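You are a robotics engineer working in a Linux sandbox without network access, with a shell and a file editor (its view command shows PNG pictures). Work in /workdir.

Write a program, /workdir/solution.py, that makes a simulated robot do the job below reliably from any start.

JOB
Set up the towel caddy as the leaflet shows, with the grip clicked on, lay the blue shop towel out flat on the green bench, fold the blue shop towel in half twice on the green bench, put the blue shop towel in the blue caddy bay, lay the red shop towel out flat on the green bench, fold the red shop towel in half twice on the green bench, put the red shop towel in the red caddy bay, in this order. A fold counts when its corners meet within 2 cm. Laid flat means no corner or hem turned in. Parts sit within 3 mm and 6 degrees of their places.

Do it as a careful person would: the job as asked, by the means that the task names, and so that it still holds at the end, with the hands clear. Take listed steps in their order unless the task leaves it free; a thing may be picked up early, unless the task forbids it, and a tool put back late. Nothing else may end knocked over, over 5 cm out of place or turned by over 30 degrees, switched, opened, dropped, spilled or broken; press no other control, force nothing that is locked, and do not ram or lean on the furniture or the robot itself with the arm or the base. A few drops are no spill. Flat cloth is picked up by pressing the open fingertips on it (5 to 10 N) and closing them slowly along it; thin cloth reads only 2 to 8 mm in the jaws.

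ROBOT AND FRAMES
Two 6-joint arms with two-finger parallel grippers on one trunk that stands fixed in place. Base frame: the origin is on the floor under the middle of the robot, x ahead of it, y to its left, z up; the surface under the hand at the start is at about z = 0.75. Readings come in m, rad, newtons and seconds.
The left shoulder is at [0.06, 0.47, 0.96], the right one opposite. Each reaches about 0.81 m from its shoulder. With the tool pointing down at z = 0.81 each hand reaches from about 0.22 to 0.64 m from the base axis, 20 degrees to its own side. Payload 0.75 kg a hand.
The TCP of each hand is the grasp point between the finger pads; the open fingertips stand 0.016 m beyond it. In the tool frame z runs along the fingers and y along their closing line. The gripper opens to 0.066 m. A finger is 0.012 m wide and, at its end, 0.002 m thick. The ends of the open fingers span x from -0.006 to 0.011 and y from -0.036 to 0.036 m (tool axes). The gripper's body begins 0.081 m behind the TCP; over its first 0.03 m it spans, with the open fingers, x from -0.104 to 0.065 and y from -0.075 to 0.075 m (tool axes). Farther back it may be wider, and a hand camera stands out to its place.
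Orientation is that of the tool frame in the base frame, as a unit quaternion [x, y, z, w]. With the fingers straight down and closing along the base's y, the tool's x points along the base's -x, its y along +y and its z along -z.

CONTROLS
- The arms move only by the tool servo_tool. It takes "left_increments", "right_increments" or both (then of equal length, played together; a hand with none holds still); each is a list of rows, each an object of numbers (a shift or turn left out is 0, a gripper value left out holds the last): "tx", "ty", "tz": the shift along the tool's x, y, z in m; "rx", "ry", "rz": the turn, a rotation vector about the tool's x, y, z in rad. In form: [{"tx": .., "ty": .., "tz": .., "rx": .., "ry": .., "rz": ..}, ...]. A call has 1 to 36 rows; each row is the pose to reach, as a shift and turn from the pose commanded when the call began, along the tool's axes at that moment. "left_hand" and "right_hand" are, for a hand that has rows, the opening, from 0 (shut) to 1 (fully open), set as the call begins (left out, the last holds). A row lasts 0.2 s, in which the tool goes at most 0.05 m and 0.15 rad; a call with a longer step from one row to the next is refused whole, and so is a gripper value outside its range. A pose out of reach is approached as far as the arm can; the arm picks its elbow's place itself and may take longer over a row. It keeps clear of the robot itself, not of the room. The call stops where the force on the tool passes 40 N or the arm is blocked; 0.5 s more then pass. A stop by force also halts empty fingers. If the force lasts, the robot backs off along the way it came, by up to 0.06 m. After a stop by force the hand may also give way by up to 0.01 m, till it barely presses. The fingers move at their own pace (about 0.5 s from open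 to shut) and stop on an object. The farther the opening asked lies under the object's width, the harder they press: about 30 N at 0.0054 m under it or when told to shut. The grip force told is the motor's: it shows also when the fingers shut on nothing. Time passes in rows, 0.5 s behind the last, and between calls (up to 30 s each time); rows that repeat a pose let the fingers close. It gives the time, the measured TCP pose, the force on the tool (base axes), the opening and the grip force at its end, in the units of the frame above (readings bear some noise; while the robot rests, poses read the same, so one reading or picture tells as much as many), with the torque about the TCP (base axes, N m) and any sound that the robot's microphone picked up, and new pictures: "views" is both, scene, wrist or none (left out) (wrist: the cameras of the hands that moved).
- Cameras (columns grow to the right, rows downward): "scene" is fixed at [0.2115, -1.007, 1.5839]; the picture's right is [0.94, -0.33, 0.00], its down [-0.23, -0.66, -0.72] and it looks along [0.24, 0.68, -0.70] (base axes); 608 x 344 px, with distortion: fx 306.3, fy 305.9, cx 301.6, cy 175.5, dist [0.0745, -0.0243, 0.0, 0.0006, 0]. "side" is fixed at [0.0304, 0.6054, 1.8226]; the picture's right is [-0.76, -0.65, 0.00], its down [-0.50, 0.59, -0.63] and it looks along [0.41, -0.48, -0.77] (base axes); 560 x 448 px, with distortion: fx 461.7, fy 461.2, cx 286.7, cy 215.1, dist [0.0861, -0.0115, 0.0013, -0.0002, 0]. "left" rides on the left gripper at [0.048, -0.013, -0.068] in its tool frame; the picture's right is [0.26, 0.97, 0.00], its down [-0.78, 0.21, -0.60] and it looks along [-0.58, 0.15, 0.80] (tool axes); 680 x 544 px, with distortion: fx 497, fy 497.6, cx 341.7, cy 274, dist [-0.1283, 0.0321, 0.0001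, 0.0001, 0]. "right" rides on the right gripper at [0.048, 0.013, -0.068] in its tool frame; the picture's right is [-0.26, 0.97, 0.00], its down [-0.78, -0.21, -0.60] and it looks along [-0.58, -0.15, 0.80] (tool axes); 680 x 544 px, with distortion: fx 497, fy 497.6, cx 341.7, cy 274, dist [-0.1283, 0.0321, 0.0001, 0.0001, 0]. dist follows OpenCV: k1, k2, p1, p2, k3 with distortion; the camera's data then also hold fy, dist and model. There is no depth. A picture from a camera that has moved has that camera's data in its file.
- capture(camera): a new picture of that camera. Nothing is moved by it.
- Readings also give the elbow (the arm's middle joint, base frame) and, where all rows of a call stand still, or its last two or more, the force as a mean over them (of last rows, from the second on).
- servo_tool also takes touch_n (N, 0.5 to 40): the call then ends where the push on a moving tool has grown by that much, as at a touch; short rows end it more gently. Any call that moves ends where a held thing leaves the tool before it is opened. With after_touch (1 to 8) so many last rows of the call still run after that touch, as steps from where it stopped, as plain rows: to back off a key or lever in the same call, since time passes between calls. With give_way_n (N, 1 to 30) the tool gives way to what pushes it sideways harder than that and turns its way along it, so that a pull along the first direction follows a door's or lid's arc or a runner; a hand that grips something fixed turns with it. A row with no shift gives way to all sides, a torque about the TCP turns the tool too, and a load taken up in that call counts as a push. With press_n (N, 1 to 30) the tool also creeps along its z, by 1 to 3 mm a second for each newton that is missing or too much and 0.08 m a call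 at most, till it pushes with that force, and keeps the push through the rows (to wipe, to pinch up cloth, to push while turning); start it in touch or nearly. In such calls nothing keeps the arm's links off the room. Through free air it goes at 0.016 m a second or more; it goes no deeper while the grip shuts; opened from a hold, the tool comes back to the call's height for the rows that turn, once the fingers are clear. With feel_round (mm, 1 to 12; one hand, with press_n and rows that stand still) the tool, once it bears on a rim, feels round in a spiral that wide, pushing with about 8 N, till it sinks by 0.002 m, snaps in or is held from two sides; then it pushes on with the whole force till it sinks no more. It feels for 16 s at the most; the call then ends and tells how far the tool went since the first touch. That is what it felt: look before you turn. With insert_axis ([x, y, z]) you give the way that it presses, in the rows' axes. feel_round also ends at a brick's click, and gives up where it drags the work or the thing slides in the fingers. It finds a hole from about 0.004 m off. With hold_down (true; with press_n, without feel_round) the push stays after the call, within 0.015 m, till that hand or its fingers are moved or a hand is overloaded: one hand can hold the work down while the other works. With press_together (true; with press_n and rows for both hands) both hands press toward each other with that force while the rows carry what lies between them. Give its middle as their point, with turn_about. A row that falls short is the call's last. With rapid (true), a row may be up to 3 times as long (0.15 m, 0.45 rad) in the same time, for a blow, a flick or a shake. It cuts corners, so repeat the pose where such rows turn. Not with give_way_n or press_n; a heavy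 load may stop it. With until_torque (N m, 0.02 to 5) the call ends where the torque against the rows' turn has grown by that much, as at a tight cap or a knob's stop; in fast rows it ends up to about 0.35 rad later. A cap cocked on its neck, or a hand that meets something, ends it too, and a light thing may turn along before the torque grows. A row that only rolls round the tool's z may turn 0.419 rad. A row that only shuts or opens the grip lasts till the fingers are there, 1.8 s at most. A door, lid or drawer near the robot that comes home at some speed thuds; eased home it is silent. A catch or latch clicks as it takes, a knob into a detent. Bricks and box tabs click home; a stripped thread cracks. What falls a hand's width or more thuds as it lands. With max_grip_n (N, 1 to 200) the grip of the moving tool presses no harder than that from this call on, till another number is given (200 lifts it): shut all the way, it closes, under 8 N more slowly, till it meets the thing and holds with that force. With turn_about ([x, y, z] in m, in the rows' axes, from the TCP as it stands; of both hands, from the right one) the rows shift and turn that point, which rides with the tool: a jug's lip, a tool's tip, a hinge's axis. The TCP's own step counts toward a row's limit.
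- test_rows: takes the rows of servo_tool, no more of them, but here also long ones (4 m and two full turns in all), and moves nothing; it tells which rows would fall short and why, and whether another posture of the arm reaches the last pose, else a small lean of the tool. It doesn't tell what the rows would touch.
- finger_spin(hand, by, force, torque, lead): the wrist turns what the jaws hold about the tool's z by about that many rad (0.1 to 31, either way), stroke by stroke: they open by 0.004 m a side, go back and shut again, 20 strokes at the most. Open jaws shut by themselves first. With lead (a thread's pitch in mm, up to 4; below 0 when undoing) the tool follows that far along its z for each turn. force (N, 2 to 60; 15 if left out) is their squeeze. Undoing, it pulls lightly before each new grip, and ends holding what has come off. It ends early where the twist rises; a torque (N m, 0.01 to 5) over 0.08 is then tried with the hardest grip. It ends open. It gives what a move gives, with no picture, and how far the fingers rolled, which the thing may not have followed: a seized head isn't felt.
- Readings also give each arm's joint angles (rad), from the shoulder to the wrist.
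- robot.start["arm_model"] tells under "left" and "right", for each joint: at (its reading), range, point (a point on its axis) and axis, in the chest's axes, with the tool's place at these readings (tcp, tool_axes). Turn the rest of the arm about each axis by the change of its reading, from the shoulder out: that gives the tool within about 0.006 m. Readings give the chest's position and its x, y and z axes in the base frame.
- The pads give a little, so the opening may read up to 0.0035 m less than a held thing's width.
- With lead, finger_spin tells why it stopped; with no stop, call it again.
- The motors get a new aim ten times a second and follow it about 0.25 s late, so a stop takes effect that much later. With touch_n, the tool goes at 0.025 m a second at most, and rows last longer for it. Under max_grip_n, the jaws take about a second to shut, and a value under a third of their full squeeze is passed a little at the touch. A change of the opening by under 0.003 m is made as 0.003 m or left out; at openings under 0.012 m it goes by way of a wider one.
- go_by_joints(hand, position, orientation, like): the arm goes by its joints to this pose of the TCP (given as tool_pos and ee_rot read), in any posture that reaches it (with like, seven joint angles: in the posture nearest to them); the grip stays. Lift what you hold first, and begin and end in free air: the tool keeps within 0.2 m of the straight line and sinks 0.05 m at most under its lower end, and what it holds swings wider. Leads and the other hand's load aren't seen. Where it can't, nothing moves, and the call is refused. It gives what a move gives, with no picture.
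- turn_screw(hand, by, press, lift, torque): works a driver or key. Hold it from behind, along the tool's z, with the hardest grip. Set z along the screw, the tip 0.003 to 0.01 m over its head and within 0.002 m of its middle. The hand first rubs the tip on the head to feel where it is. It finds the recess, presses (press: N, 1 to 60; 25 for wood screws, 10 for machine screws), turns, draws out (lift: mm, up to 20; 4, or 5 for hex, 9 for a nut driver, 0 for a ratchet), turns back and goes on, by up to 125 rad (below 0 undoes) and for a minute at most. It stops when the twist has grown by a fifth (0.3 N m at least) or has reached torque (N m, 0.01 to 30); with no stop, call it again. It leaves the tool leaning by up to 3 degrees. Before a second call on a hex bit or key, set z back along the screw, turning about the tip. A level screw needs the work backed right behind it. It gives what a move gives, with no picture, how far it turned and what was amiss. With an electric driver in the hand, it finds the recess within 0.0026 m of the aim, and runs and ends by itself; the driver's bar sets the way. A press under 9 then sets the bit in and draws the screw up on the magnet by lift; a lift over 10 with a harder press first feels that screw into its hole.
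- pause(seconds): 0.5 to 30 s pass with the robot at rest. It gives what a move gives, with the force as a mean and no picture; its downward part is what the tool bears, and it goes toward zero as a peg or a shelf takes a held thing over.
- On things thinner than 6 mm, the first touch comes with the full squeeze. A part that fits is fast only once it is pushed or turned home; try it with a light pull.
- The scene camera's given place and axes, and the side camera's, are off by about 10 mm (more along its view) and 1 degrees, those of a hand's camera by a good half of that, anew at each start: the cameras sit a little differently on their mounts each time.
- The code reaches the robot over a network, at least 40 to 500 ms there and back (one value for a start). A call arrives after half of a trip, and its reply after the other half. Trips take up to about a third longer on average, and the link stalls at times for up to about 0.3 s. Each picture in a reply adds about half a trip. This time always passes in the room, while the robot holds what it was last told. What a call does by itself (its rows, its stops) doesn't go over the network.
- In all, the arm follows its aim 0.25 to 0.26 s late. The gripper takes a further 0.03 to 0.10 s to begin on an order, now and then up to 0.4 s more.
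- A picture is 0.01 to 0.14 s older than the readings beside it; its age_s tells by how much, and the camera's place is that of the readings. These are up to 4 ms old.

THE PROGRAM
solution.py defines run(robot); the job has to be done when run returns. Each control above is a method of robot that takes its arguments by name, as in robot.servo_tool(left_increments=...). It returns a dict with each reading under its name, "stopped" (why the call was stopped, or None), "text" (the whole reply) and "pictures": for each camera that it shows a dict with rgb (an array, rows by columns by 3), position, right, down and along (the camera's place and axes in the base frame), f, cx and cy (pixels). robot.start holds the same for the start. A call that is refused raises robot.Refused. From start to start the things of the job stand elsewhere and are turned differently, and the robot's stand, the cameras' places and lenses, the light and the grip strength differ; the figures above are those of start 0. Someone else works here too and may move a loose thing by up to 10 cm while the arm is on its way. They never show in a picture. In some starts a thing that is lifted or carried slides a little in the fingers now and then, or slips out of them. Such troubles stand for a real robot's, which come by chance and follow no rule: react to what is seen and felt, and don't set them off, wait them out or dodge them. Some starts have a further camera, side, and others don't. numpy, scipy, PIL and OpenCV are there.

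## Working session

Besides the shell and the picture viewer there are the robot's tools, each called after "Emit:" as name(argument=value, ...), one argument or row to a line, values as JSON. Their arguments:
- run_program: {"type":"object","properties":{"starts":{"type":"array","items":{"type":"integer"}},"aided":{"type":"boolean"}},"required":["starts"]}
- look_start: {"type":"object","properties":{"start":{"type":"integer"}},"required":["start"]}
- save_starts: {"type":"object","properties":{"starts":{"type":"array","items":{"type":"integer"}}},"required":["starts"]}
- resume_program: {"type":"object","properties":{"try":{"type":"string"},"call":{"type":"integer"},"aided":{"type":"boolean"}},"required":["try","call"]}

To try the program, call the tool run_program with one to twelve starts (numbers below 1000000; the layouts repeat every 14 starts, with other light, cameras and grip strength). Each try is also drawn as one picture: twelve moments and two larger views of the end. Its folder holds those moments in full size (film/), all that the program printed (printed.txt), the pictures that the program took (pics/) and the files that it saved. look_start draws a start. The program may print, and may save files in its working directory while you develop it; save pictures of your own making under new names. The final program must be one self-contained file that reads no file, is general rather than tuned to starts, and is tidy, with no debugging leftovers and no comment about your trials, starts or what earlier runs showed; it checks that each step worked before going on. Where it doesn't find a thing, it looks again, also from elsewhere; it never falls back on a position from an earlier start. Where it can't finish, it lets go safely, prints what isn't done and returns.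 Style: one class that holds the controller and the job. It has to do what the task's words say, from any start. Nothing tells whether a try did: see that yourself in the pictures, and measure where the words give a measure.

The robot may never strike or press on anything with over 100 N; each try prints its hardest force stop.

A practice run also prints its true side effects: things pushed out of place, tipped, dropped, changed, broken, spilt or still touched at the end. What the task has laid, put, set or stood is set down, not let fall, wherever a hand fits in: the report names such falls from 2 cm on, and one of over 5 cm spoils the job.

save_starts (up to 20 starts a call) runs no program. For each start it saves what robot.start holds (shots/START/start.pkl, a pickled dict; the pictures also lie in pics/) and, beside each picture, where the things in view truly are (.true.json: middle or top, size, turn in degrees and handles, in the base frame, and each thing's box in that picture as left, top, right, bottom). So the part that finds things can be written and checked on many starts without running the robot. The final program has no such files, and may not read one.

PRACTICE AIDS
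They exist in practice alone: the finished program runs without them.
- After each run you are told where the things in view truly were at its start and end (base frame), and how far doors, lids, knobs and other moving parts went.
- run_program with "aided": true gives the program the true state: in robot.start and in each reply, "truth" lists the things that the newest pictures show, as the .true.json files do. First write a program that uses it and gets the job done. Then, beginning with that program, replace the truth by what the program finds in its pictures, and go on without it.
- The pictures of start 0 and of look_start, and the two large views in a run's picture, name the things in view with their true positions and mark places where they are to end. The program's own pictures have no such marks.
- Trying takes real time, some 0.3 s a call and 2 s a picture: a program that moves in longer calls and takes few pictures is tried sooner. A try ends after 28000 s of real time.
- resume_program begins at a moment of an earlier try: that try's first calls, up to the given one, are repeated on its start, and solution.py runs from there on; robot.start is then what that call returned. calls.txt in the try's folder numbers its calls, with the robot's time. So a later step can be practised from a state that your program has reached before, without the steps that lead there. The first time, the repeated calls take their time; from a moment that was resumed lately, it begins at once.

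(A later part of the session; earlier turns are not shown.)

```bash
cd /workdir && cat src/p0_head.py && cat src/p7_towel.py
```

```text
"""Sets up the towel caddy, then flattens, folds and stows the two shop towels.

World coordinates are the robot's base frame. The caddy's frame has its origin on the bench
under the caddy's middle, u along the caddy toward the RED bay, v to the left and z up.
A pose is a pair (position, rotation matrix).
"""
import itertools
from types import SimpleNamespace

import cv2
import numpy as np
from scipy import ndimage
from scipy.optimize import least_squares
from scipy.spatial.transform import Rotation

HANDS = ("left", "right")
UP = np.array([0.0, 0.0, 1.0])
BENCH_Z = 0.75
JAW = 0.066                      # full opening
FINGERTIP = np.array([0.0039, 0.0, 0.0155])
PAD = FINGERTIP - [0, 0, 0.006]  # where a held part pivots

# Arm: the six live joints among the seven readings, and how stiffly their motors hold (N m/rad).
JOINTS = [0, 1, 3, 4, 5, 6]
STIFFNESS = np.array([80.0, 135.0, 200.0, 30.0, 60.0, 12.0])
ROW_TIME, ROW_SHIFT, ROW_TURN, MAX_ROWS = 0.2, 0.049, 0.147, 36

# Where the hands wait, and their views of the caddy for calibration: the TCP's offset from the
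# caddy's middle (m), then yaw, pitch and roll (degrees).
PARKED = {"left": (0.27, 0.40, 1.05), "right": (0.27, -0.45, 1.08)}
CADDY_VIEWS = {
    "right": [(0.04, -0.08, 0.21, 85, 12, 10), (0.01, -0.08, 0.22, 70, -5, 35), (-0.09, 0.12, 0.25, 70, -40, -35),
              (-0.18, 0.04, 0.19, 5, 35, 10), (-0.09, 0.23, 0.20, -30, 30, -35), (-0.01, 0.14, 0.19, -55, 0, -35),
              (0.06, -0.03, 0.34, -110, -40, -25), (-0.14, -0.01, 0.24, -105, -35, 40)],
    "left": [(0.03, 0.48, 0.22, -120, 40, 35), (-0.10, 0.46, 0.38, -125, 10, 50), (-0.15, 0.33, 0.29, -120, -25, 40),
             (-0.01, 0.39, 0.19, -60, 40, -50), (-0.13, 0.27, 0.27, 0, -35, -50), (-0.13, 0.38, 0.24, 0, -10, -50)]}

# How far the joints' zeros, the camera's place and turn and the shoulder's place and tilt may be off.
CALIBRATION_SPREAD = [0.015] * 3 + [0.06, 0.04, 0.04] + [0.01] * 3 + [0.015] * 3 + [0.005, 0.005, 0.002] + [0.006] * 2

# The caddy, in its own frame.
CADDY_U, CADDY_V, RIM, FLOOR = 0.206, 0.101, 0.045, 0.006
LABELS = {"red": 0.094, "blue": -0.100}
SPARE_SLOT = (0.190, 0.0, FLOOR)

# Looks at the caddy: the place (u, v), the camera's distance and the hand's yaw and pitch (degrees).
SURVEYS = [[(0.10, 0, 0.30, 0, -5), (-0.04, 0, 0.30, 0, -50), (-0.10, 0, 0.28, 0, -28)],
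           [(0.08, 0, 0.33, 90, -20), (-0.08, 0, 0.33, 90, -20), (0, 0, 0.33, -80, -20), (0.16, 0, 0.25, 0, -15)],
           [(0, 0, 0.36, 0, -30), (-0.1, 0.2, 0.33, 0, -25), (0.12, 0.2, 0.33, 0, -10), (-0.1, -0.17, 0.3, 0, -25),
            (0.1, -0.17, 0.3, 0, -10)]]
STANDING = [0.01, 0.01, 0.0002, 0.002, 0.002, 0.1]      # how far a standing part may be from a guess

# The parts, in the leaflet's order. Each is a plate across the caddy with its origin in the middle of
# its foot: half of its outline (v, z), its thickness and how its edges are rounded. hold is the height
# of the fingertips on it and entry its height over the seat where it first meets the caddy. It goes in
# leaning toward +u or -u, so that one edge catches while it slides in from beside its place.
CLIP = dict(outline=[(0.025, 0), (0.025, 0.040)], thick=0.015, rounded=0.0005, hold=0.029, by_ends=True,
            entry=0.030, notch=0.008, feel=2, push=8)
DIVIDER = SimpleNamespace(
    name="divider", colour="brown", outline=[(0.094, 0), (0.094, 0.039), (0.045, 0.060), (0.030, 0.060), (0.030, 0.072)],
    thick=0.008, rounded=0.0, hold=0.050, by_ends=False, pitch=0.0, seat=(0, 0, FLOOR), pause=0.05, entry=0.039,
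    notch=0.0, lean=0.26, beside=-0.0025, feel=4, push=4, view=(0.0, 0, 0.27, 0, 5))
GRIP = SimpleNamespace(
    name="grip", colour="grey", outline=[(0.042, 0), (0.042, 0.026)], thick=0.020, rounded=0.003, hold=0.010,
    by_ends=False, pitch=0.0, seat=(0, 0, 0.066), pause=0.0, entry=0.012, notch=0.0, lean=-0.26, beside=-0.003,
    feel=4, push=28, view=(0.02, 0, 0.27, 0, 5))
PARTS = [DIVIDER, GRIP,
         SimpleNamespace(name="red clip", colour="red", pitch=0.1, seat=(0.203, 0, 0.015), pause=-0.17, lean=-0.26,
                         beside=-0.003, view=(0.15, 0, 0.22, 0, 0), **CLIP),
         SimpleNamespace(name="blue clip", colour="blue", pitch=-0.3, seat=(-0.203, 0, 0.015), pause=0.0, lean=0.26,
                         beside=0.003, view=(-0.15, 0, 0.22, 170, 0), **CLIP)]

# The towels: their side, and the middle of the place where they are laid out and folded.
SIDE = 0.276
WORK = np.array([0.405, -0.015, BENCH_Z])
TOWEL_PLACES = [(0.40, 0.25), WORK[:2], (0.62, 0.05), (0.62, 0.38), (0.28, 0.42), (0.40, -0.38)]
TOWEL_VIEWS = [("right", (0.3, -0.45)), ("left", (0.3, 0.45)), ("left", (-0.5, 0.0))]
HEM_INSET = 0.011                # from a towel's side to the hand on its hem
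FOLD_INSET = 0.020               # from a towel's side to the hand that folds it
LEVEL = 0.005                    # the tilt at which both fingertips of a leaning hand press alike
CURL = 0.008                     # how far a flat corner may seem to fall short
BITES = (0.032, 0.040, 0.055)    # the openings that pinch up a hem, a flat towel's middle and a strip's middle
NIP = (0.036, 0.017)             # the openings between which a ridge is nipped into a strip
SCOOP = 0.054                    # how much of a folded towel is gathered to carry it
MOST_SPREADS, MOST_STEPS = 5, 24

# Ways of held cloth, along the direction in which it is laid. A hem: its run from the middle of the work
# place and its height. A towel that hangs from its middle, for each fold: the same, and how far the
# fingers trail there, so that both halves land alike.
LIFT = [(-0.075, 0.22), (-0.135, 0.31), (-0.17, 0.30)]
LAY = [(-0.17, 0.27), (-0.12, 0.25), (-0.06, 0.22), (0.0, 0.16), (0.055, 0.085), (0.095, 0.035), (0.135, 0.006)]
DRAPES = [[(-0.115, 0.149, 0.8), (-0.095, 0.131, 0.8), (-0.046, 0.120, 0.8), (0.005, 0.105, 0.7), (0.050, 0.078, 0.5),
           (0.095, 0.041, 0.25), (0.129, 0.007, 0.1)],
          [(-0.115, 0.140, 0.8), (-0.094, 0.123, 0.8), (-0.041, 0.111, 0.8), (0.022, 0.096, 0.7), (0.064, 0.072, 0.5),
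           (0.102, 0.038, 0.25), (0.127, 0.008, 0.1)],
          [(-0.160, 0.140, 0.8), (-0.139, 0.123, 0.8), (-0.086, 0.111, 0.8), (-0.030, 0.096, 0.8), (0.015, 0.072, 0.8),
           (0.055, 0.046, 0.8), (0.064, 0.028, 0.55), (0.070, 0.008, 0.2)]]
TUNE = SimpleNamespace(way=1, shift=0.0, nip=9, aside=0.016, until=3)

# Where a folded towel waits beside the caddy (v), the way of the hand that carries it over the caddy's side
# into the bay (v, z), and the looks at the bays.
STAGE = 0.225
STOW = [(0.185, 0.03), (0.15, 0.065), (0.105, 0.088), (0.06, 0.092), (0.02, 0.075), (-0.008, 0.045), (-0.028, 0.013)]
BAY_VIEWS = {colour: [(u, 0, 0.33, 90, -35), (u, 0, 0.33, -135, -35)] for colour, u in LABELS.items()}


class JobError(Exception):
    """A step could not be finished."""


def turn(vector):
    """Rotation matrix of a rotation vector."""
    return cv2.Rodrigues(np.asarray(vector, float))[0]


def turn_of(matrix):
    """Rotation vector of a rotation matrix."""
    return Rotation.from_matrix(matrix).as_rotvec()


def unit(vector):
    vector = np.asarray(vector, float)
    return vector / (np.linalg.norm(vector, axis=-1, keepdims=True) + 1e-12)


def wrap(angle):
    return (angle + np.pi) % (2 * np.pi) - np.pi


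def heading(angle):
    return np.array([np.cos(angle), np.sin(angle), 0.0])


def bearing(vector):
    return float(np.arctan2(vector[1], vector[0]))


def at(point, height):
    """The point above the bench at this height."""
    return np.array([point[0], point[1], BENCH_Z + height])


def hand_down(yaw, pitch=0.0, roll=0.0):
    """Fingers down, the camera looking toward yaw; pitch leans them ahead, roll to the left."""
    return turn([0, 0, yaw]) @ turn([0, -pitch, 0]) @ turn([roll, 0, 0]) @ np.diag([-1.0, 1.0, -1.0])


def fingertips_at(point, rotation):
    """The tool's pose that puts the fingertips at the point."""
    return np.asarray(point, float) - rotation @ FINGERTIP, rotation


def fingertips_of(pose):
    return pose[0] + pose[1] @ FINGERTIP


def fingertips_over(point, rotation, height=0.0):
    """The tool's pose with the fingertips over the point and their lowest corner at this height."""
    return fingertips_at(at(point, height + 0.005 * abs(rotation[2, 0])), rotation)


def body_of(pose):
    """The corners of a box round the gripper's body."""
    return pose[0] + np.array(list(itertools.product((-0.105, 0.07), (-0.075, 0.075), (-0.081, -0.14)))) @ pose[1].T


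def placed(u=0.0, v=0.0, z=0.0):
    return np.array([u, v, z], float), np.eye(3)


def raised(pose, height):
    return pose[0] + height * UP, pose[1]


def compose(a, b):
    return a[0] + a[1] @ b[0], a[1] @ b[1]


def invert(a):
    return -a[1].T @ a[0], a[1].T


def blend(a, b, share):
    return a[0] + share * (b[0] - a[0]), turn(share * turn_of(b[1] @ a[1].T)) @ a[1]


def nudge(pose, step):
    """The pose shifted and turned in place by a six-vector in the outer frame."""
    return pose[0] + step[:3], turn(step[3:]) @ pose[1]


def gap(a, b):
    """The six-vector that nudges pose a into pose b."""
    return np.r_[b[0] - a[0], turn_of(b[1] @ a[1].T)]


    # -------------------------------------------------------------- handling a towel

    def can_work(self, hand, pose):
        """Whether the hand can be at this pose near the bench, clear of the room and of the robot's body."""
        return self.clear_of_room(pose) and body_of(pose)[:, 0].min() > 0.165 and self.posture(hand, pose) is not None

    def holds_cloth(self, hand):
        return 0.0009 < self.width(hand) < 0.02

    def half_span(self, hands):
        """Half the distance between the fingertips of these hands."""
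        tips = [fingertips_of(self.pose(hand)) for hand in hands]
        return np.linalg.norm(tips[0] - tips[-1]) / 2

    def approach(self, towel, poses, opening):
        """Brings the hands over their poses, by way of a look. Tells whether the towel is still as it was."""
        middle = np.mean([pose[0] for pose in poses.values()], 0)
        for hand in HANDS:
            if hand not in poses:
                self.park(hand)
        for hand, pose in poses.items():
            self.jump(hand, (pose[0] + 0.08 * UP + 0.02 * unit(pose[0] - middle), pose[1]))
        self.move({hand: raised(pose, 0.07) for hand, pose in poses.items()}, grip=dict.fromkeys(poses, opening))
        return all(self.unmoved(towel, self.look(hand), fingertips_of(pose)) for hand, pose in poses.items())

    def touch_down(self, poses, force):
        """Lowers the fingertips onto the cloth at the poses and presses them on it."""
        self.move({hand: raised(pose, 0.025) for hand, pose in poses.items()})
        push = np.outer([0, 0, 0, 0.4, 0.8, 1], -force * UP)
        self.follow({hand: [raised(pose, z) for z in (0.016, 0.007, 0.002, 0, 0, 0)] for hand, pose in poses.items()},
                    forces=dict.fromkeys(poses, push))

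    def let_go(self, hands, opening=0.45):
        """Opens the hands by stages and lifts them off the cloth."""
        self.follow({hand: [self.arms[hand].goal] * 3 for hand in hands}, grip=dict.fromkeys(hands, opening))
        self.follow({hand: [raised(self.arms[hand].goal, z) for z in (0.005, 0.01)] for hand in hands})
        self.move({hand: [self.arms[hand].goal[0] + z * UP for z in (0.005, 0.08)] for hand in hands}, speed=0.1,
                  grip=dict.fromkeys(hands, 1.0))

    def slide_towel(self, towel, point, goal, angle):
        """Slides the towel under two fingertips so that it turns by the angle and its point comes to the goal.

        Returns it as it then lies.
        """
        depth = ndimage.distance_transform_edt(towel.inner)
        deep = towel.points[depth > 0.6 * depth.max()]
        middle = at(deep[np.argmin(np.linalg.norm(deep - towel.centre, axis=1))], 0)
        axis = bearing(np.linalg.eigh(np.cov(towel.points[towel.inner][:, :2].T))[1][:, 1])
        end, options = goal + turn(angle * UP) @ (middle - point), []

        def least_leaning(hand, yaw, share):
            poses = (fingertips_over(middle + share * (end - middle), hand_down(yaw + share * angle, pitch), 0.002)
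                     for pitch in (0, 0.12, -0.12, 0.24, -0.24, 0.36, -0.36))
            return next((pose for pose in poses if self.can_work(hand, pose) and self.can_work(hand, raised(pose, 0.1))), None)

        for hand, yaw in itertools.product(HANDS, axis + np.arange(8) * np.pi / 4):
            path = list(itertools.takewhile(bool, (least_leaning(hand, yaw, k / 12) for k in range(13))))
            rolls = np.array([self.posture(hand, pose)[5] for pose in path])
            path = path[:min([len(path), *(np.flatnonzero(np.abs(np.diff(rolls)) > 1) + 1)])]
            if len(path) > 1:
                awkward = 0.9 * np.cos(yaw - axis) ** 2 + 0.1 * np.abs(rolls).max() + 10 * max(1 + pose[1][2, 2] for pose in path)
                options.append((len(path) - awkward, hand, path))
        if not options:
            return towel
        _, hand, path = max(options, key=lambda option: option[0])
        if self.approach(towel, {hand: path[0]}, 1.0):
            self.move({hand: raised(path[0], 0.03)})
            for level in (0.018, 0.012, 0.006, 0.0) if self.folds_of(towel) is None else (0.0,):
                self.follow({hand: [raised(path[0], level)] * 2}, forces={hand: -2 * UP})
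                height = self.pose(hand)[0][2] - path[0][0][2]
                if height > level + 0.001:
                    break
            self.log("slide", hand, len(path), np.degrees(angle), level, height)
            self.move({hand: [raised(pose, max(level, height - 0.001)) for pose in path]}, speed=0.1, rest=1,
                      forces={hand: -3 * UP})
            self.move({hand: self.pose(hand)[0] + 0.09 * UP})
            slid = self.find_towel(towel.colour, fingertips_of(self.pose(hand)))
            if np.linalg.norm(slid.outline[::20, None] - towel.outline, axis=2).min(1).mean() > 0.006:
                self.laid = turn(angle * (len(path) - 1) / 12 * UP) @ self.laid
            return slid
        return self.find_towel(towel.colour, towel.centre)

    @staticmethod
    def grip_pose(grip, inside=0.0, height=0.0, tilt=0.0):
        """The tool's pose with its fingertips this far inward of the grip's point; tilt points them inward."""
        rotation = turn(tilt * np.cross(grip.inward, UP)) @ hand_down(bearing(grip.along), grip.pitch)
        return fingertips_over(grip.point + inside * grip.inward, rotation, grip.point[2] - BENCH_Z + height)

    def plan_grips(self, spots, least=0.0, sweep=0.0):
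        """Grips at spots, given for each hand as a point, the way the hand faces and the way into the cloth.

        Each hand leans as little as it may. None if the hands cannot be there together.
        """
        choices = [[grip for pitch in np.arange(least, 0.76, 0.05)
                    for grip in [SimpleNamespace(point=point, along=along, inward=inward, pitch=pitch)]
< truncated lines 293-505 >
...e_transform_edt(towel.inner) * free), free.shape)
        along, inward, _ = self.caddy[1].T
        return self.plan_grips({"right": (at(towel.points[k], (FLOOR + 0.002) * (beyond[k] < 0)), along, inward)})

    def offer_hem(self, towel, boldness):
        """Moves the towel till both hands can take one of its hems.

        Returns it as it then lies, the grips (None if it came to none) and the way in which to lay it.
        """
        def turn_for(left, right):
            return wrap(-np.pi / 2 - bearing(right.point - left.point))

        way = 0
        if np.linalg.norm(towel.centre - WORK) > 0.15:
            corners, way = self.choose_hem(towel) or (None, 0)
            towel = self.tease(towel, self.corners_of(towel)[:1])
            towel = self.slide_towel(towel, towel.centre, WORK - [0.015, 0, 0], way and np.clip(turn_for(*corners), -1.15, 1.15))
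        for _ in range(3):
            corners, way = self.choose_hem(towel, boldness, way) or (None, 0)
            if not corners:
                break
            grips = self.grips_on_hem(corners, way)
            if grips:
                return towel, grips, way
            if towel.area > 0.04:
                towel, corners = self.stretch(towel, corners, way)
                return towel, corners and self.grips_on_hem(corners, way), way
            middle = (corners[0].point + corners[1].point) / 2
            towel = self.slide_towel(towel, middle, WORK + [0.045 * way - 0.03, 0, 0], turn_for(*corners))
        return self.tease(towel, self.chance.permutation(self.corners_of(towel)[:3])), None, 0

    def spread(self, towel, boldness):
        """Takes the towel by a hem and lays it out, or does what makes that possible. Returns it as it then lies.

        boldness is how far chance may overrule the choice of the hem.
        """
        grips, way, plies = self.grip_in_caddy(towel), 1, 8
        if not grips:
            (towel, grips, way), plies = self.offer_hem(towel, boldness), 1
        if not grips:
            return towel
        place = towel.centre
        if self.pinch(towel, grips, BITES[0], plies):
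            self.lay_out(grips, way)
            place = WORK
        self.let_go(list(grips))
        return self.find_towel(towel.colour, place)

    def square_of(self, towel, width):
        """The towel's corners, from the far right one anticlockwise with a side of this width as the far one,
        and the turn that would square it to the robot."""
        quad = self.quad_of(towel)
        sides = np.roll(quad.corners, -1, 0) - quad.corners
        angles = [wrap(np.pi / 2 - bearing(sides[k] - sides[k - 2])) for k in range(4)]
        far = min(range(4), key=lambda k: abs(angles[k]) + 9 * (abs(quad.sides[k] - width) > 0.06))
        return np.roll(quad.corners, -far, 0), angles[far]

    def smooth(self, towel, far):
        """Strokes the two near or far corners of the spread towel outward. Returns it as it then lies."""
        far_right, far_left, near_left, near_right = self.square_of(towel, SIDE)[0]
        pair, spots = (far_left, far_right) if far else (near_left, near_right), {}
        for hand, corner, other in zip(HANDS, pair, pair[::-1]):
            along = unit(other - corner)
            across = unit(towel.centre - corner - (towel.centre - corner) @ along * along)
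            inward, along = np.cos(0.6) * across + np.sin(0.6) * along, np.cos(0.6) * along - np.sin(0.6) * across
            spots[hand] = (corner + 0.003 * along + 0.048 * inward, along, inward)
        grips = self.plan_grips(spots, 0.35 if far else 0.1, JAW / 2)
        self.log("smooth", grips and [grip.pitch for grip in grips.values()])
        if grips and self.approach(towel, {hand: self.grip_pose(grip) for hand, grip in grips.items()}, 0.0):
            self.sweep(grips, np.linspace(0.004, 0.064, 6), -0.015, 3)
            self.move({hand: self.pose(hand)[0] + 0.08 * UP for hand in HANDS}, speed=0.15)
        return self.find_towel(towel.colour, towel.centre)

    def skew_of(self, towel):
        """How far the spread towel's far hem lies to the left of its near one."""
        squared = towel.points[towel.inner] @ turn(self.square_of(towel, SIDE)[1] * UP).T
        return 12 * np.cov(squared[:, :2].T)[0, 1] / SIDE

    def shear(self, towel, change):
        """Draws the ends of a diagonal apart till the skew has changed by so much. Returns the towel as it then lies."""
        far_right, far_left, near_left, near_right = self.square_of(towel, SIDE)[0]
        ends = (far_left, near_right) if change > 0 else (near_left, far_right)
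        ways = dict(zip(HANDS, np.outer([1, -1], unit(ends[0] - ends[1]))))
        paths = self.plan_tow({hand: end - np.outer([0.034, 0.022], ways[hand]) for hand, end in zip(HANDS, ends)})
        if not paths:
            return self.slide_towel(towel, towel.centre, WORK, 0.0)
        poses = {hand: path[0] for hand, path in paths.items()}
        if self.approach(towel, poses, 0.0):
            self.touch_down(poses, 5)
            start = self.half_span(HANDS)
            for pull in np.arange(0.003, 0.018, 0.0015):
                self.follow({hand: [nudge(pose, np.r_[pull * ways[hand], 0, 0, 0])] for hand, pose in poses.items()},
                            forces=dict.fromkeys(HANDS, -5 * UP))
                if self.half_span(HANDS) - start > abs(change) / 8 ** 0.5 + 0.0005:
                    break
            self.log("sheared", change * 1000, pull * 1000, (self.half_span(HANDS) - start) * 1000)
            self.move({hand: self.pose(hand)[0] + 0.08 * UP for hand in HANDS}, speed=0.15)
        return self.find_towel(towel.colour, towel.centre)

    def neaten(self, towel):
        """Smooths the spread towel's corners and pulls it square. Returns it as it then lies.

        Cloth springs back part of the way, so the squaring is overdone a little.
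        """
        wished = -0.005 * np.sign(self.skew_of(towel))
        self.log("skew", self.skew_of(towel) * 1000)
        for far in (False, True):
            towel = self.smooth(towel, far)
        for _ in range(2):
            quad = self.quad_of(towel)
            if quad.curls.max() > CURL:
                towel = self.smooth(towel, quad.corners[quad.curls.argmax()][0] > towel.centre[0])
        for _ in range(2):
            change = wished - self.skew_of(towel)
            self.log("skew", self.skew_of(towel) * 1000)
            if self.folds_of(towel) == 0 and abs(change) > 0.003:
                towel = self.shear(towel, change)
        self.log("skew", self.skew_of(towel) * 1000)
        return towel

    def drape(self, grips, stops, way):
        """The poses in which both hands lay down the cloth that they hold at these grips, along the stops."""
        middle = (grips["left"].point + grips["right"].point) / 2
        square = turn((-np.pi / 2 - bearing(grips["left"].along)) * UP)
        routes = {hand: [] for hand in grips}
        for run, height, most in stops:
            for lean in np.r_[most:0:-0.1, 0]:
                poses = {hand: fingertips_over(WORK + [way * run - 0.01, 0, 0] + square @ (grip.point - middle),
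                                               turn([0, way * lean, 0]) @ square @ self.grip_pose(grip)[1], height)
                         for hand, grip in grips.items()}
                if all(self.can_work(hand, pose) for hand, pose in poses.items()):
                    break
            self.log("lean", lean)
            for hand, pose in poses.items():
                routes[hand].append(pose)
        return routes

    def fold(self, towel, folds):
        """Folds the towel in half, or first slides it to where that can be done. Returns it as it then lies.

        Both hands pinch up its middle, so that the halves hang side by side, and draw them down onto the bench.
        """
        angle, way = self.square_of(towel, SIDE / (folds + 1))[1], TUNE.way if folds else -np.sign(self.laid[0])
        if folds and self.laid @ heading(-angle) < 0:
            return self.slide_towel(towel, towel.centre, WORK, wrap(angle + np.pi))
        grips = self.grips_across(towel, folds, way)
        if not grips or abs(angle) > 0.4:
            return self.slide_towel(towel, towel.centre, WORK, angle)
        stops, place = DRAPES[folds and folds + (way < 0)], towel.centre
        routes = self.drape(grips, stops, way)
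        if self.pinch(towel, grips, BITES[folds + 1], folds + 1):
            self.truth("pinched")
            self.carry({hand: [self.grip_pose(grip, 0, 0.06), self.grip_pose(grip, 0, stops[0][1])]
                        for hand, grip in grips.items()}, 0.12)
            self.hold(HANDS, 2)
            self.truth("plumb")
            self.carry({hand: route[:1] for hand, route in routes.items()}, 0.12)
            self.hold(HANDS, 2)
            self.truth("hanging")
            self.carry({hand: route[1:] for hand, route in routes.items()}, 0.12)
            self.log("widths", [self.width(hand) for hand in HANDS])
            self.laid = way * heading(0.0 if folds else -np.pi / 2)
            place = WORK + [way * (stops[-1][0] - SIDE / 4), 0, 0]
        self.let_go(HANDS, 0.25)
        return self.find_towel(towel.colour, place)

    def stow(self, towel):
        """Scoops up the folded towel by its spine and draws it over the caddy's side into its bay, or first
        slides it to where that can be done. Returns it as it then lies, or None once it is in the bay."""
        self.park("left")
        self.survey(BAY_VIEWS[towel.colour][:1])
        angle = self.square_of(towel, SIDE / 2)[1]
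        inward = min((heading(k * np.pi / 2 - angle) for k in range(4)), key=lambda way: way @ self.laid)
        stage = compose(self.caddy, placed(LABELS[towel.colour], STAGE))[0]
        angle = wrap(bearing(self.caddy[1][:, 1]) - bearing(inward))
        point = towel.centre - TUNE.way * TUNE.aside * np.cross(inward, UP)
        point += (SCOOP - self.span_of(towel, point, -inward)) * inward
        grips = self.plan_grips({"right": (at(point, 0.003), np.cross(inward, UP), inward)}, 0.0, JAW / 2)
        self.log("stage", angle, (towel.centre - stage) * 1000, bool(grips))
        if not grips or abs(angle) > 0.2 or np.linalg.norm(towel.centre - stage) > 0.025:
            return self.slide_towel(towel, towel.centre, stage, angle)
        wide = SCOOP + 0.01
        if self.approach(towel, {"right": self.grip_pose(grips["right"], -wide / 2)}, wide / JAW):
            self.sweep(grips, np.linspace(wide, 0.01, 6), 0.05, 4)
            self.truth("scooped")
            if self.holds_cloth("right"):
                u = LABELS[towel.colour] - TUNE.way * TUNE.aside / 2
                self.carry({"right": [compose(self.caddy, fingertips_at((u, v, z), hand_down(0.0))) for v, z in STOW]}, 0.07)
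                self.truth("in bay")
                self.log("width", self.width("right"))
        self.let_go(["right"], 0.6)
        return None if self.is_stowed(towel.colour) else self.find_towel(towel.colour, stage)

    def is_stowed(self, colour):
        """Whether the towel lies within its bay."""
        self.park("left")
        views = self.survey(BAY_VIEWS[colour])
        middle = compose(self.caddy, placed(LABELS[colour]))[0]
        towel = self.outline_towel(colour, views, middle, FLOOR + 0.006)
        if not towel:
            return False
        self.seen(towel, views)
        u, v, _ = np.abs((towel.outline - middle) @ self.caddy[1]).max(0)
        self.log("bay", u * 1000, v * 1000)
        return max(u, v) < 0.11

    def put_away(self, colour):
        """Lays the towel out, folds it twice and stows it. What comes next is read from how it lies."""
        towel, folds, spreads, neat = self.find_towel(colour), None, 0, False
        for _ in range(MOST_STEPS):
            seen = self.folds_of(towel)
            folds = seen if seen == 0 or (folds is not None and seen in (folds, folds + 1)) else None
            self.log("STATE", colour, folds)
            self.mark(f"{colour}_{self.robot.n}")
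            try:
                if folds is None:
                    if spreads == MOST_SPREADS or spreads > 50:
                        break
                    towel, spreads, neat = self.spread(towel, 0.3 * max(0, spreads - 2)), spreads + 1, False
                elif folds == 0 and not neat:
                    towel, neat = self.neaten(towel), True
                elif folds < 2:
                    if folds: spreads = 99
                    towel = self.fold(towel, folds)
                else:
                    towel = self.stow(towel)
                    if not towel:
                        return
            except (JobError, self.robot.Refused) as trouble:
                self.log("TROUBLE", trouble)
                self.set_down()
                towel = self.find_towel(colour, towel.centre)
        raise JobError(f"the {colour} towel is not folded and stowed")

    def set_down(self):
        """Lowers whatever cloth the hands hold, lets it go and takes them out of the way."""
        holding = [hand for hand in HANDS if self.holds_cloth(hand)]
        for hand in holding:
            pose = self.pose(hand)
            u, v, _ = np.abs((fingertips_of(pose) - self.caddy[0]) @ self.caddy[1])
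            lowest = BENCH_Z + 0.015 + RIM * (u < CADDY_U + 0.04 and v < CADDY_V + 0.04)
            self.try_move(hand, raised(pose, min(0.0, lowest - fingertips_of(pose)[2])))
        for hand in holding:
            self.hold([hand], 2, grip={hand: 0.5})
        for hand in HANDS:
            if self.pose(hand)[0][2] < BENCH_Z + 0.1:
                self.try_move(hand, raised(self.pose(hand), 0.07))
            self.park(hand)

    def try_move(self, hand, pose):
        """Moves as far toward the pose as the hand can reach."""
        start = self.pose(hand)
        for share in (1.0, 0.7, 0.4):
            try:
                return self.move({hand: blend(start, pose, share)}, 0.1)
            except (JobError, self.robot.Refused):
                continue
        return None

    # ------------------------------------------------------------------------- job

    def retire(self, hand):
        """Sets down whatever the hand still holds and takes it out of the way."""
        self.move({hand: self.pose(hand)[0] + 0.05 * UP})
        self.park(hand)

    def run(self):
        steps = [("find the caddy", self.calibrate), ("set up the caddy", self.set_up_caddy),
                 ("put away the blue towel", lambda: self.put_away("blue")),
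                 ("put away the red towel", lambda: self.put_away("red"))]
        while steps:
            try:
                steps[0][1]()
            except (JobError, self.robot.Refused) as trouble:
                print(f"Stopped: {trouble}. Not done: {', '.join(name for name, _ in steps)}.")
                break
            steps.pop(0)
        for hand in HANDS:
            self.park(hand)


def run(robot):
    TowelJob(robot).run()
```

```bash
cd /workdir && cat exp9.py && cat solution.py && cat an9.py && cat dry2.py && cat t53.py
```

```text
from exp6 import *
class Exp9(Dev):
    variants=None
    def snap(s,tag):
        p=s.robot.capture(camera='right')['pictures']['right']['rgb']; cv2.imwrite(f'w_{s.colour}_{s.colour[0]}{tag}_r.png',np.ascontiguousarray(p[::-1,::-1,::-1]))
    second=False
    def pinch(s,towel,grips,bite,plies=1):
        s.second=plies==2; return super().pinch(towel,grips,bite,plies)
    def mark(s,part):
        if isinstance(part,str) and part in ('seed','down'):
            if part=='seed' or s.second: s.snap(part)
        else: super().mark(part)
    def truth(s,tag):
        if tag=='hanging' or tag in ('pinched','plumb') and not s.second: return
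        if tag=='pinched': s.snap(tag)
        else: super().truth(tag)
    def put_away(s,c):
        v=s.variants(c); vars(TUNE).update(v); s.log('VARIANT',c,v); return super().put_away(c)
import sys; sys.path.insert(0,'/workdir')
from exp11 import *
@guarded
def run(robot):
    try: one(robot,'blue',cls=Exp11)
    except Done: pass
# one line per towel: variant, passes, fold 1 gap, plumb, fold 2, stow
import sys,glob,re,numpy as np
f=lambda a:str(np.round(a).astype(int).tolist()).replace(' ','')
def arr(l,tag): return np.array(eval('[['+l.split(tag)[1].split('[[',1)[1].lstrip('[').split(']]')[0]+']]'),float)
mx=lambda C:round(max(np.linalg.norm(a-b) for a in C for b in C))
for d in sorted(glob.glob(f'runs/{sys.argv[1]}*')):
    T=open(d+'/log.txt').read(); k=d[14:]
    for l in T.split('\n'):
        if 'FAILED' in l or 'TROUBLE' in l or 'Error' in l: print(k,'  !',l[:110])
    for part in T.split('VARIANT')[1:]:
        L=part.split('\n'); v=re.sub("[{}' :]",'',L[0]); out=[k,v,'st',''.join(x.split()[-1][0] for x in L if 'STATE' in x)]
        I=[i for i,l in enumerate(L) if 'TRUE plumb' in l and [x for x in L[:i] if 'STATE' in x][-1].endswith(' 1')]
        if I:
            i=I[-1]; A=arr([x for x in L[:i] if 'SEEN' in x][-1],'TRUE'); P=arr(L[i],'plumb'); S=[arr(x,'TRUE') for x in L[i:] if 'SEEN' in x and 'TRUE [[' in x]
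            o=np.argsort(-A[:,0]); BO,LI=sorted(o[:2],key=lambda k:-A[k,2]); TO,UI=sorted(o[2:],key=lambda k:-A[k,2]); K=[LI,UI,TO]
            def rel(C,e): e=np.array(e,float); n=np.cross([0,0,1],e); return f((C[K]-C[BO])@e)+f((C[K]-C[BO])@n)+'z'+f(C[[BO]+K,2])+' =%d'%mx(C)
            out+=['f1',mx(A[[BO,LI]]),mx(A[[UI,TO]]),'plumb',f(P[[BO]+K,2]),'F2',rel(S[0],[-1,0,0])]
            if S[-1][:,1].mean()<-230: out+=['BAY',rel(S[-1],[0,1,0])]
        print(*out)
"""kinematic dry run of the cloth code with a drawn towel"""
import sys,os,pickle,json,shutil; sys.path.insert(0,'/workdir')
src=open('/workdir/dry.py').read().split("shutil.rmtree")[0]; ARGS=sys.argv[1:]; sys.argv=sys.argv[:1]; exec(src)
from devrun import *
for a in ARGS: exec(a)
class Dry2(Dry):
    def capture(s,camera):
        o=super().capture(camera); p=o['pictures'][camera]; o['truth']=None
        v=SimpleNamespace(lens=np.array([[p['f'],0,p['cx']],[0,p['fy'],p['cy']],[0,0,1]]),dist=np.array(p['dist']))
        im=np.zeros((544,680,3),np.uint8); im[:]=(105,120,93)
        P=np.concatenate([np.linspace(a,b,20) for a,b in zip(s.poly,np.roll(s.poly,-1,0))])
        cv2.fillPoly(im,[np.clip(project(v,TowelJob.read_camera(p),P)*16,-50000,50000).astype(np.int32)],(55,90,128),cv2.LINE_AA,4); p['rgb']=im; return o
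def sq(x0,x1,y0,y1): return np.array([[x1,y0,.751],[x1,y1,.751],[x0,y1,.751],[x0,y0,.751]])
class D(Dev):
    def truth(s,tag):
        if tag=='hanging':
            w=np.ptp(R.poly[:,1])/2; s.pending=sq(.37,.50,-.015-w,-.015+w) if w<.1 else sq(.27,.40,-.015-w,-.015+w)
        if tag=='in bay': R.poly=(sq(-.17,-.03,-.07,.07)-[0,0,.75])@s.caddy[1].T+s.caddy[0]
    def slide_towel(s,T,p,g,a):
        s.pending=(R.poly-p)@turn(a*UP).T+g; return super().slide_towel(T,p,g,a)
    def find_towel(s,*a):
        R.poly=s.__dict__.pop('pending',R.poly); return super().find_towel(*a)
    def lay_out(s,h,w):
        super().lay_out(h,w); R.poly=sq(.29,.56,-.152,.122) if len(h)==2 else np.array([[.54,0,.751],[.3,.08,.751],[.2,-.02,.751],[.3,-.08,.751]])
    def mark(s,x): pass
    def survey(s,P): return [s.view_caddy(*p) or print('NO VIEW',p) for p in P]
    def track_caddy(s,v): return True
shutil.rmtree('/tmp/dry',ignore_errors=True); os.makedirs('/tmp/dry'); os.chdir('/tmp/dry')
for poly in ([[.38,.222],[.33,.25],[.31,.33],[.265,.32],[.27,.19],[.245,.17],[.245,.111],[.3,.111],[.35,.16]],):
    R=Dry2(); R.poly=np.c_[poly,np.full(len(poly),.751)]; s=D(Counting(R))
    for a in s.arms.values(): a.gains=np.ones(3,np.float32)
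    try:
        s.caddy=(at((.417,-.388),0),turn([0,0,.07])); s.put_away('blue')
    except Exception: s.log(traceback.format_exc())
print(''.join(l[:200].rstrip()+'\n' for l in open('log.txt') if 'MISS' not in l and 'unmoved' not in l and '~^' not in l))
import sys; sys.path.insert(0,'/workdir')
src=open('/workdir/dry.py').read().split("shutil.rmtree")[0]; exec(src)
from devrun import *
os.chdir('/tmp'); R=Dry(); s=TowelJob(R); s.caddy=(at((.417,-.388),0),turn([0,0,.07]))
g=s.plan_grips({'left':(at((.405,.034),0),heading(-np.pi/2),heading(0)),'right':(at((.405,-.064),0),heading(np.pi/2),heading(0))},.35)
print({h:x.pitch for h,x in g.items()})
for way in (1,-1):
  print('way',way,'x:',np.arange(.28,.58,.03).round(2))
  for H in (.14,.11,.09,.07,.055,.045,.03,.008):
    row=[]
    for x in np.arange(.28,.58,.03):
        best=-1
        for lean in np.arange(0,1.25,.1):
            if all(s.can_work(h,fingertips_over((x,p.point[1]),turn([0,way*lean,0])@s.grip_pose(p)[1],H)) for h,p in g.items()): best=lean
        row.append(round(best,1))
    print(H,row)
```

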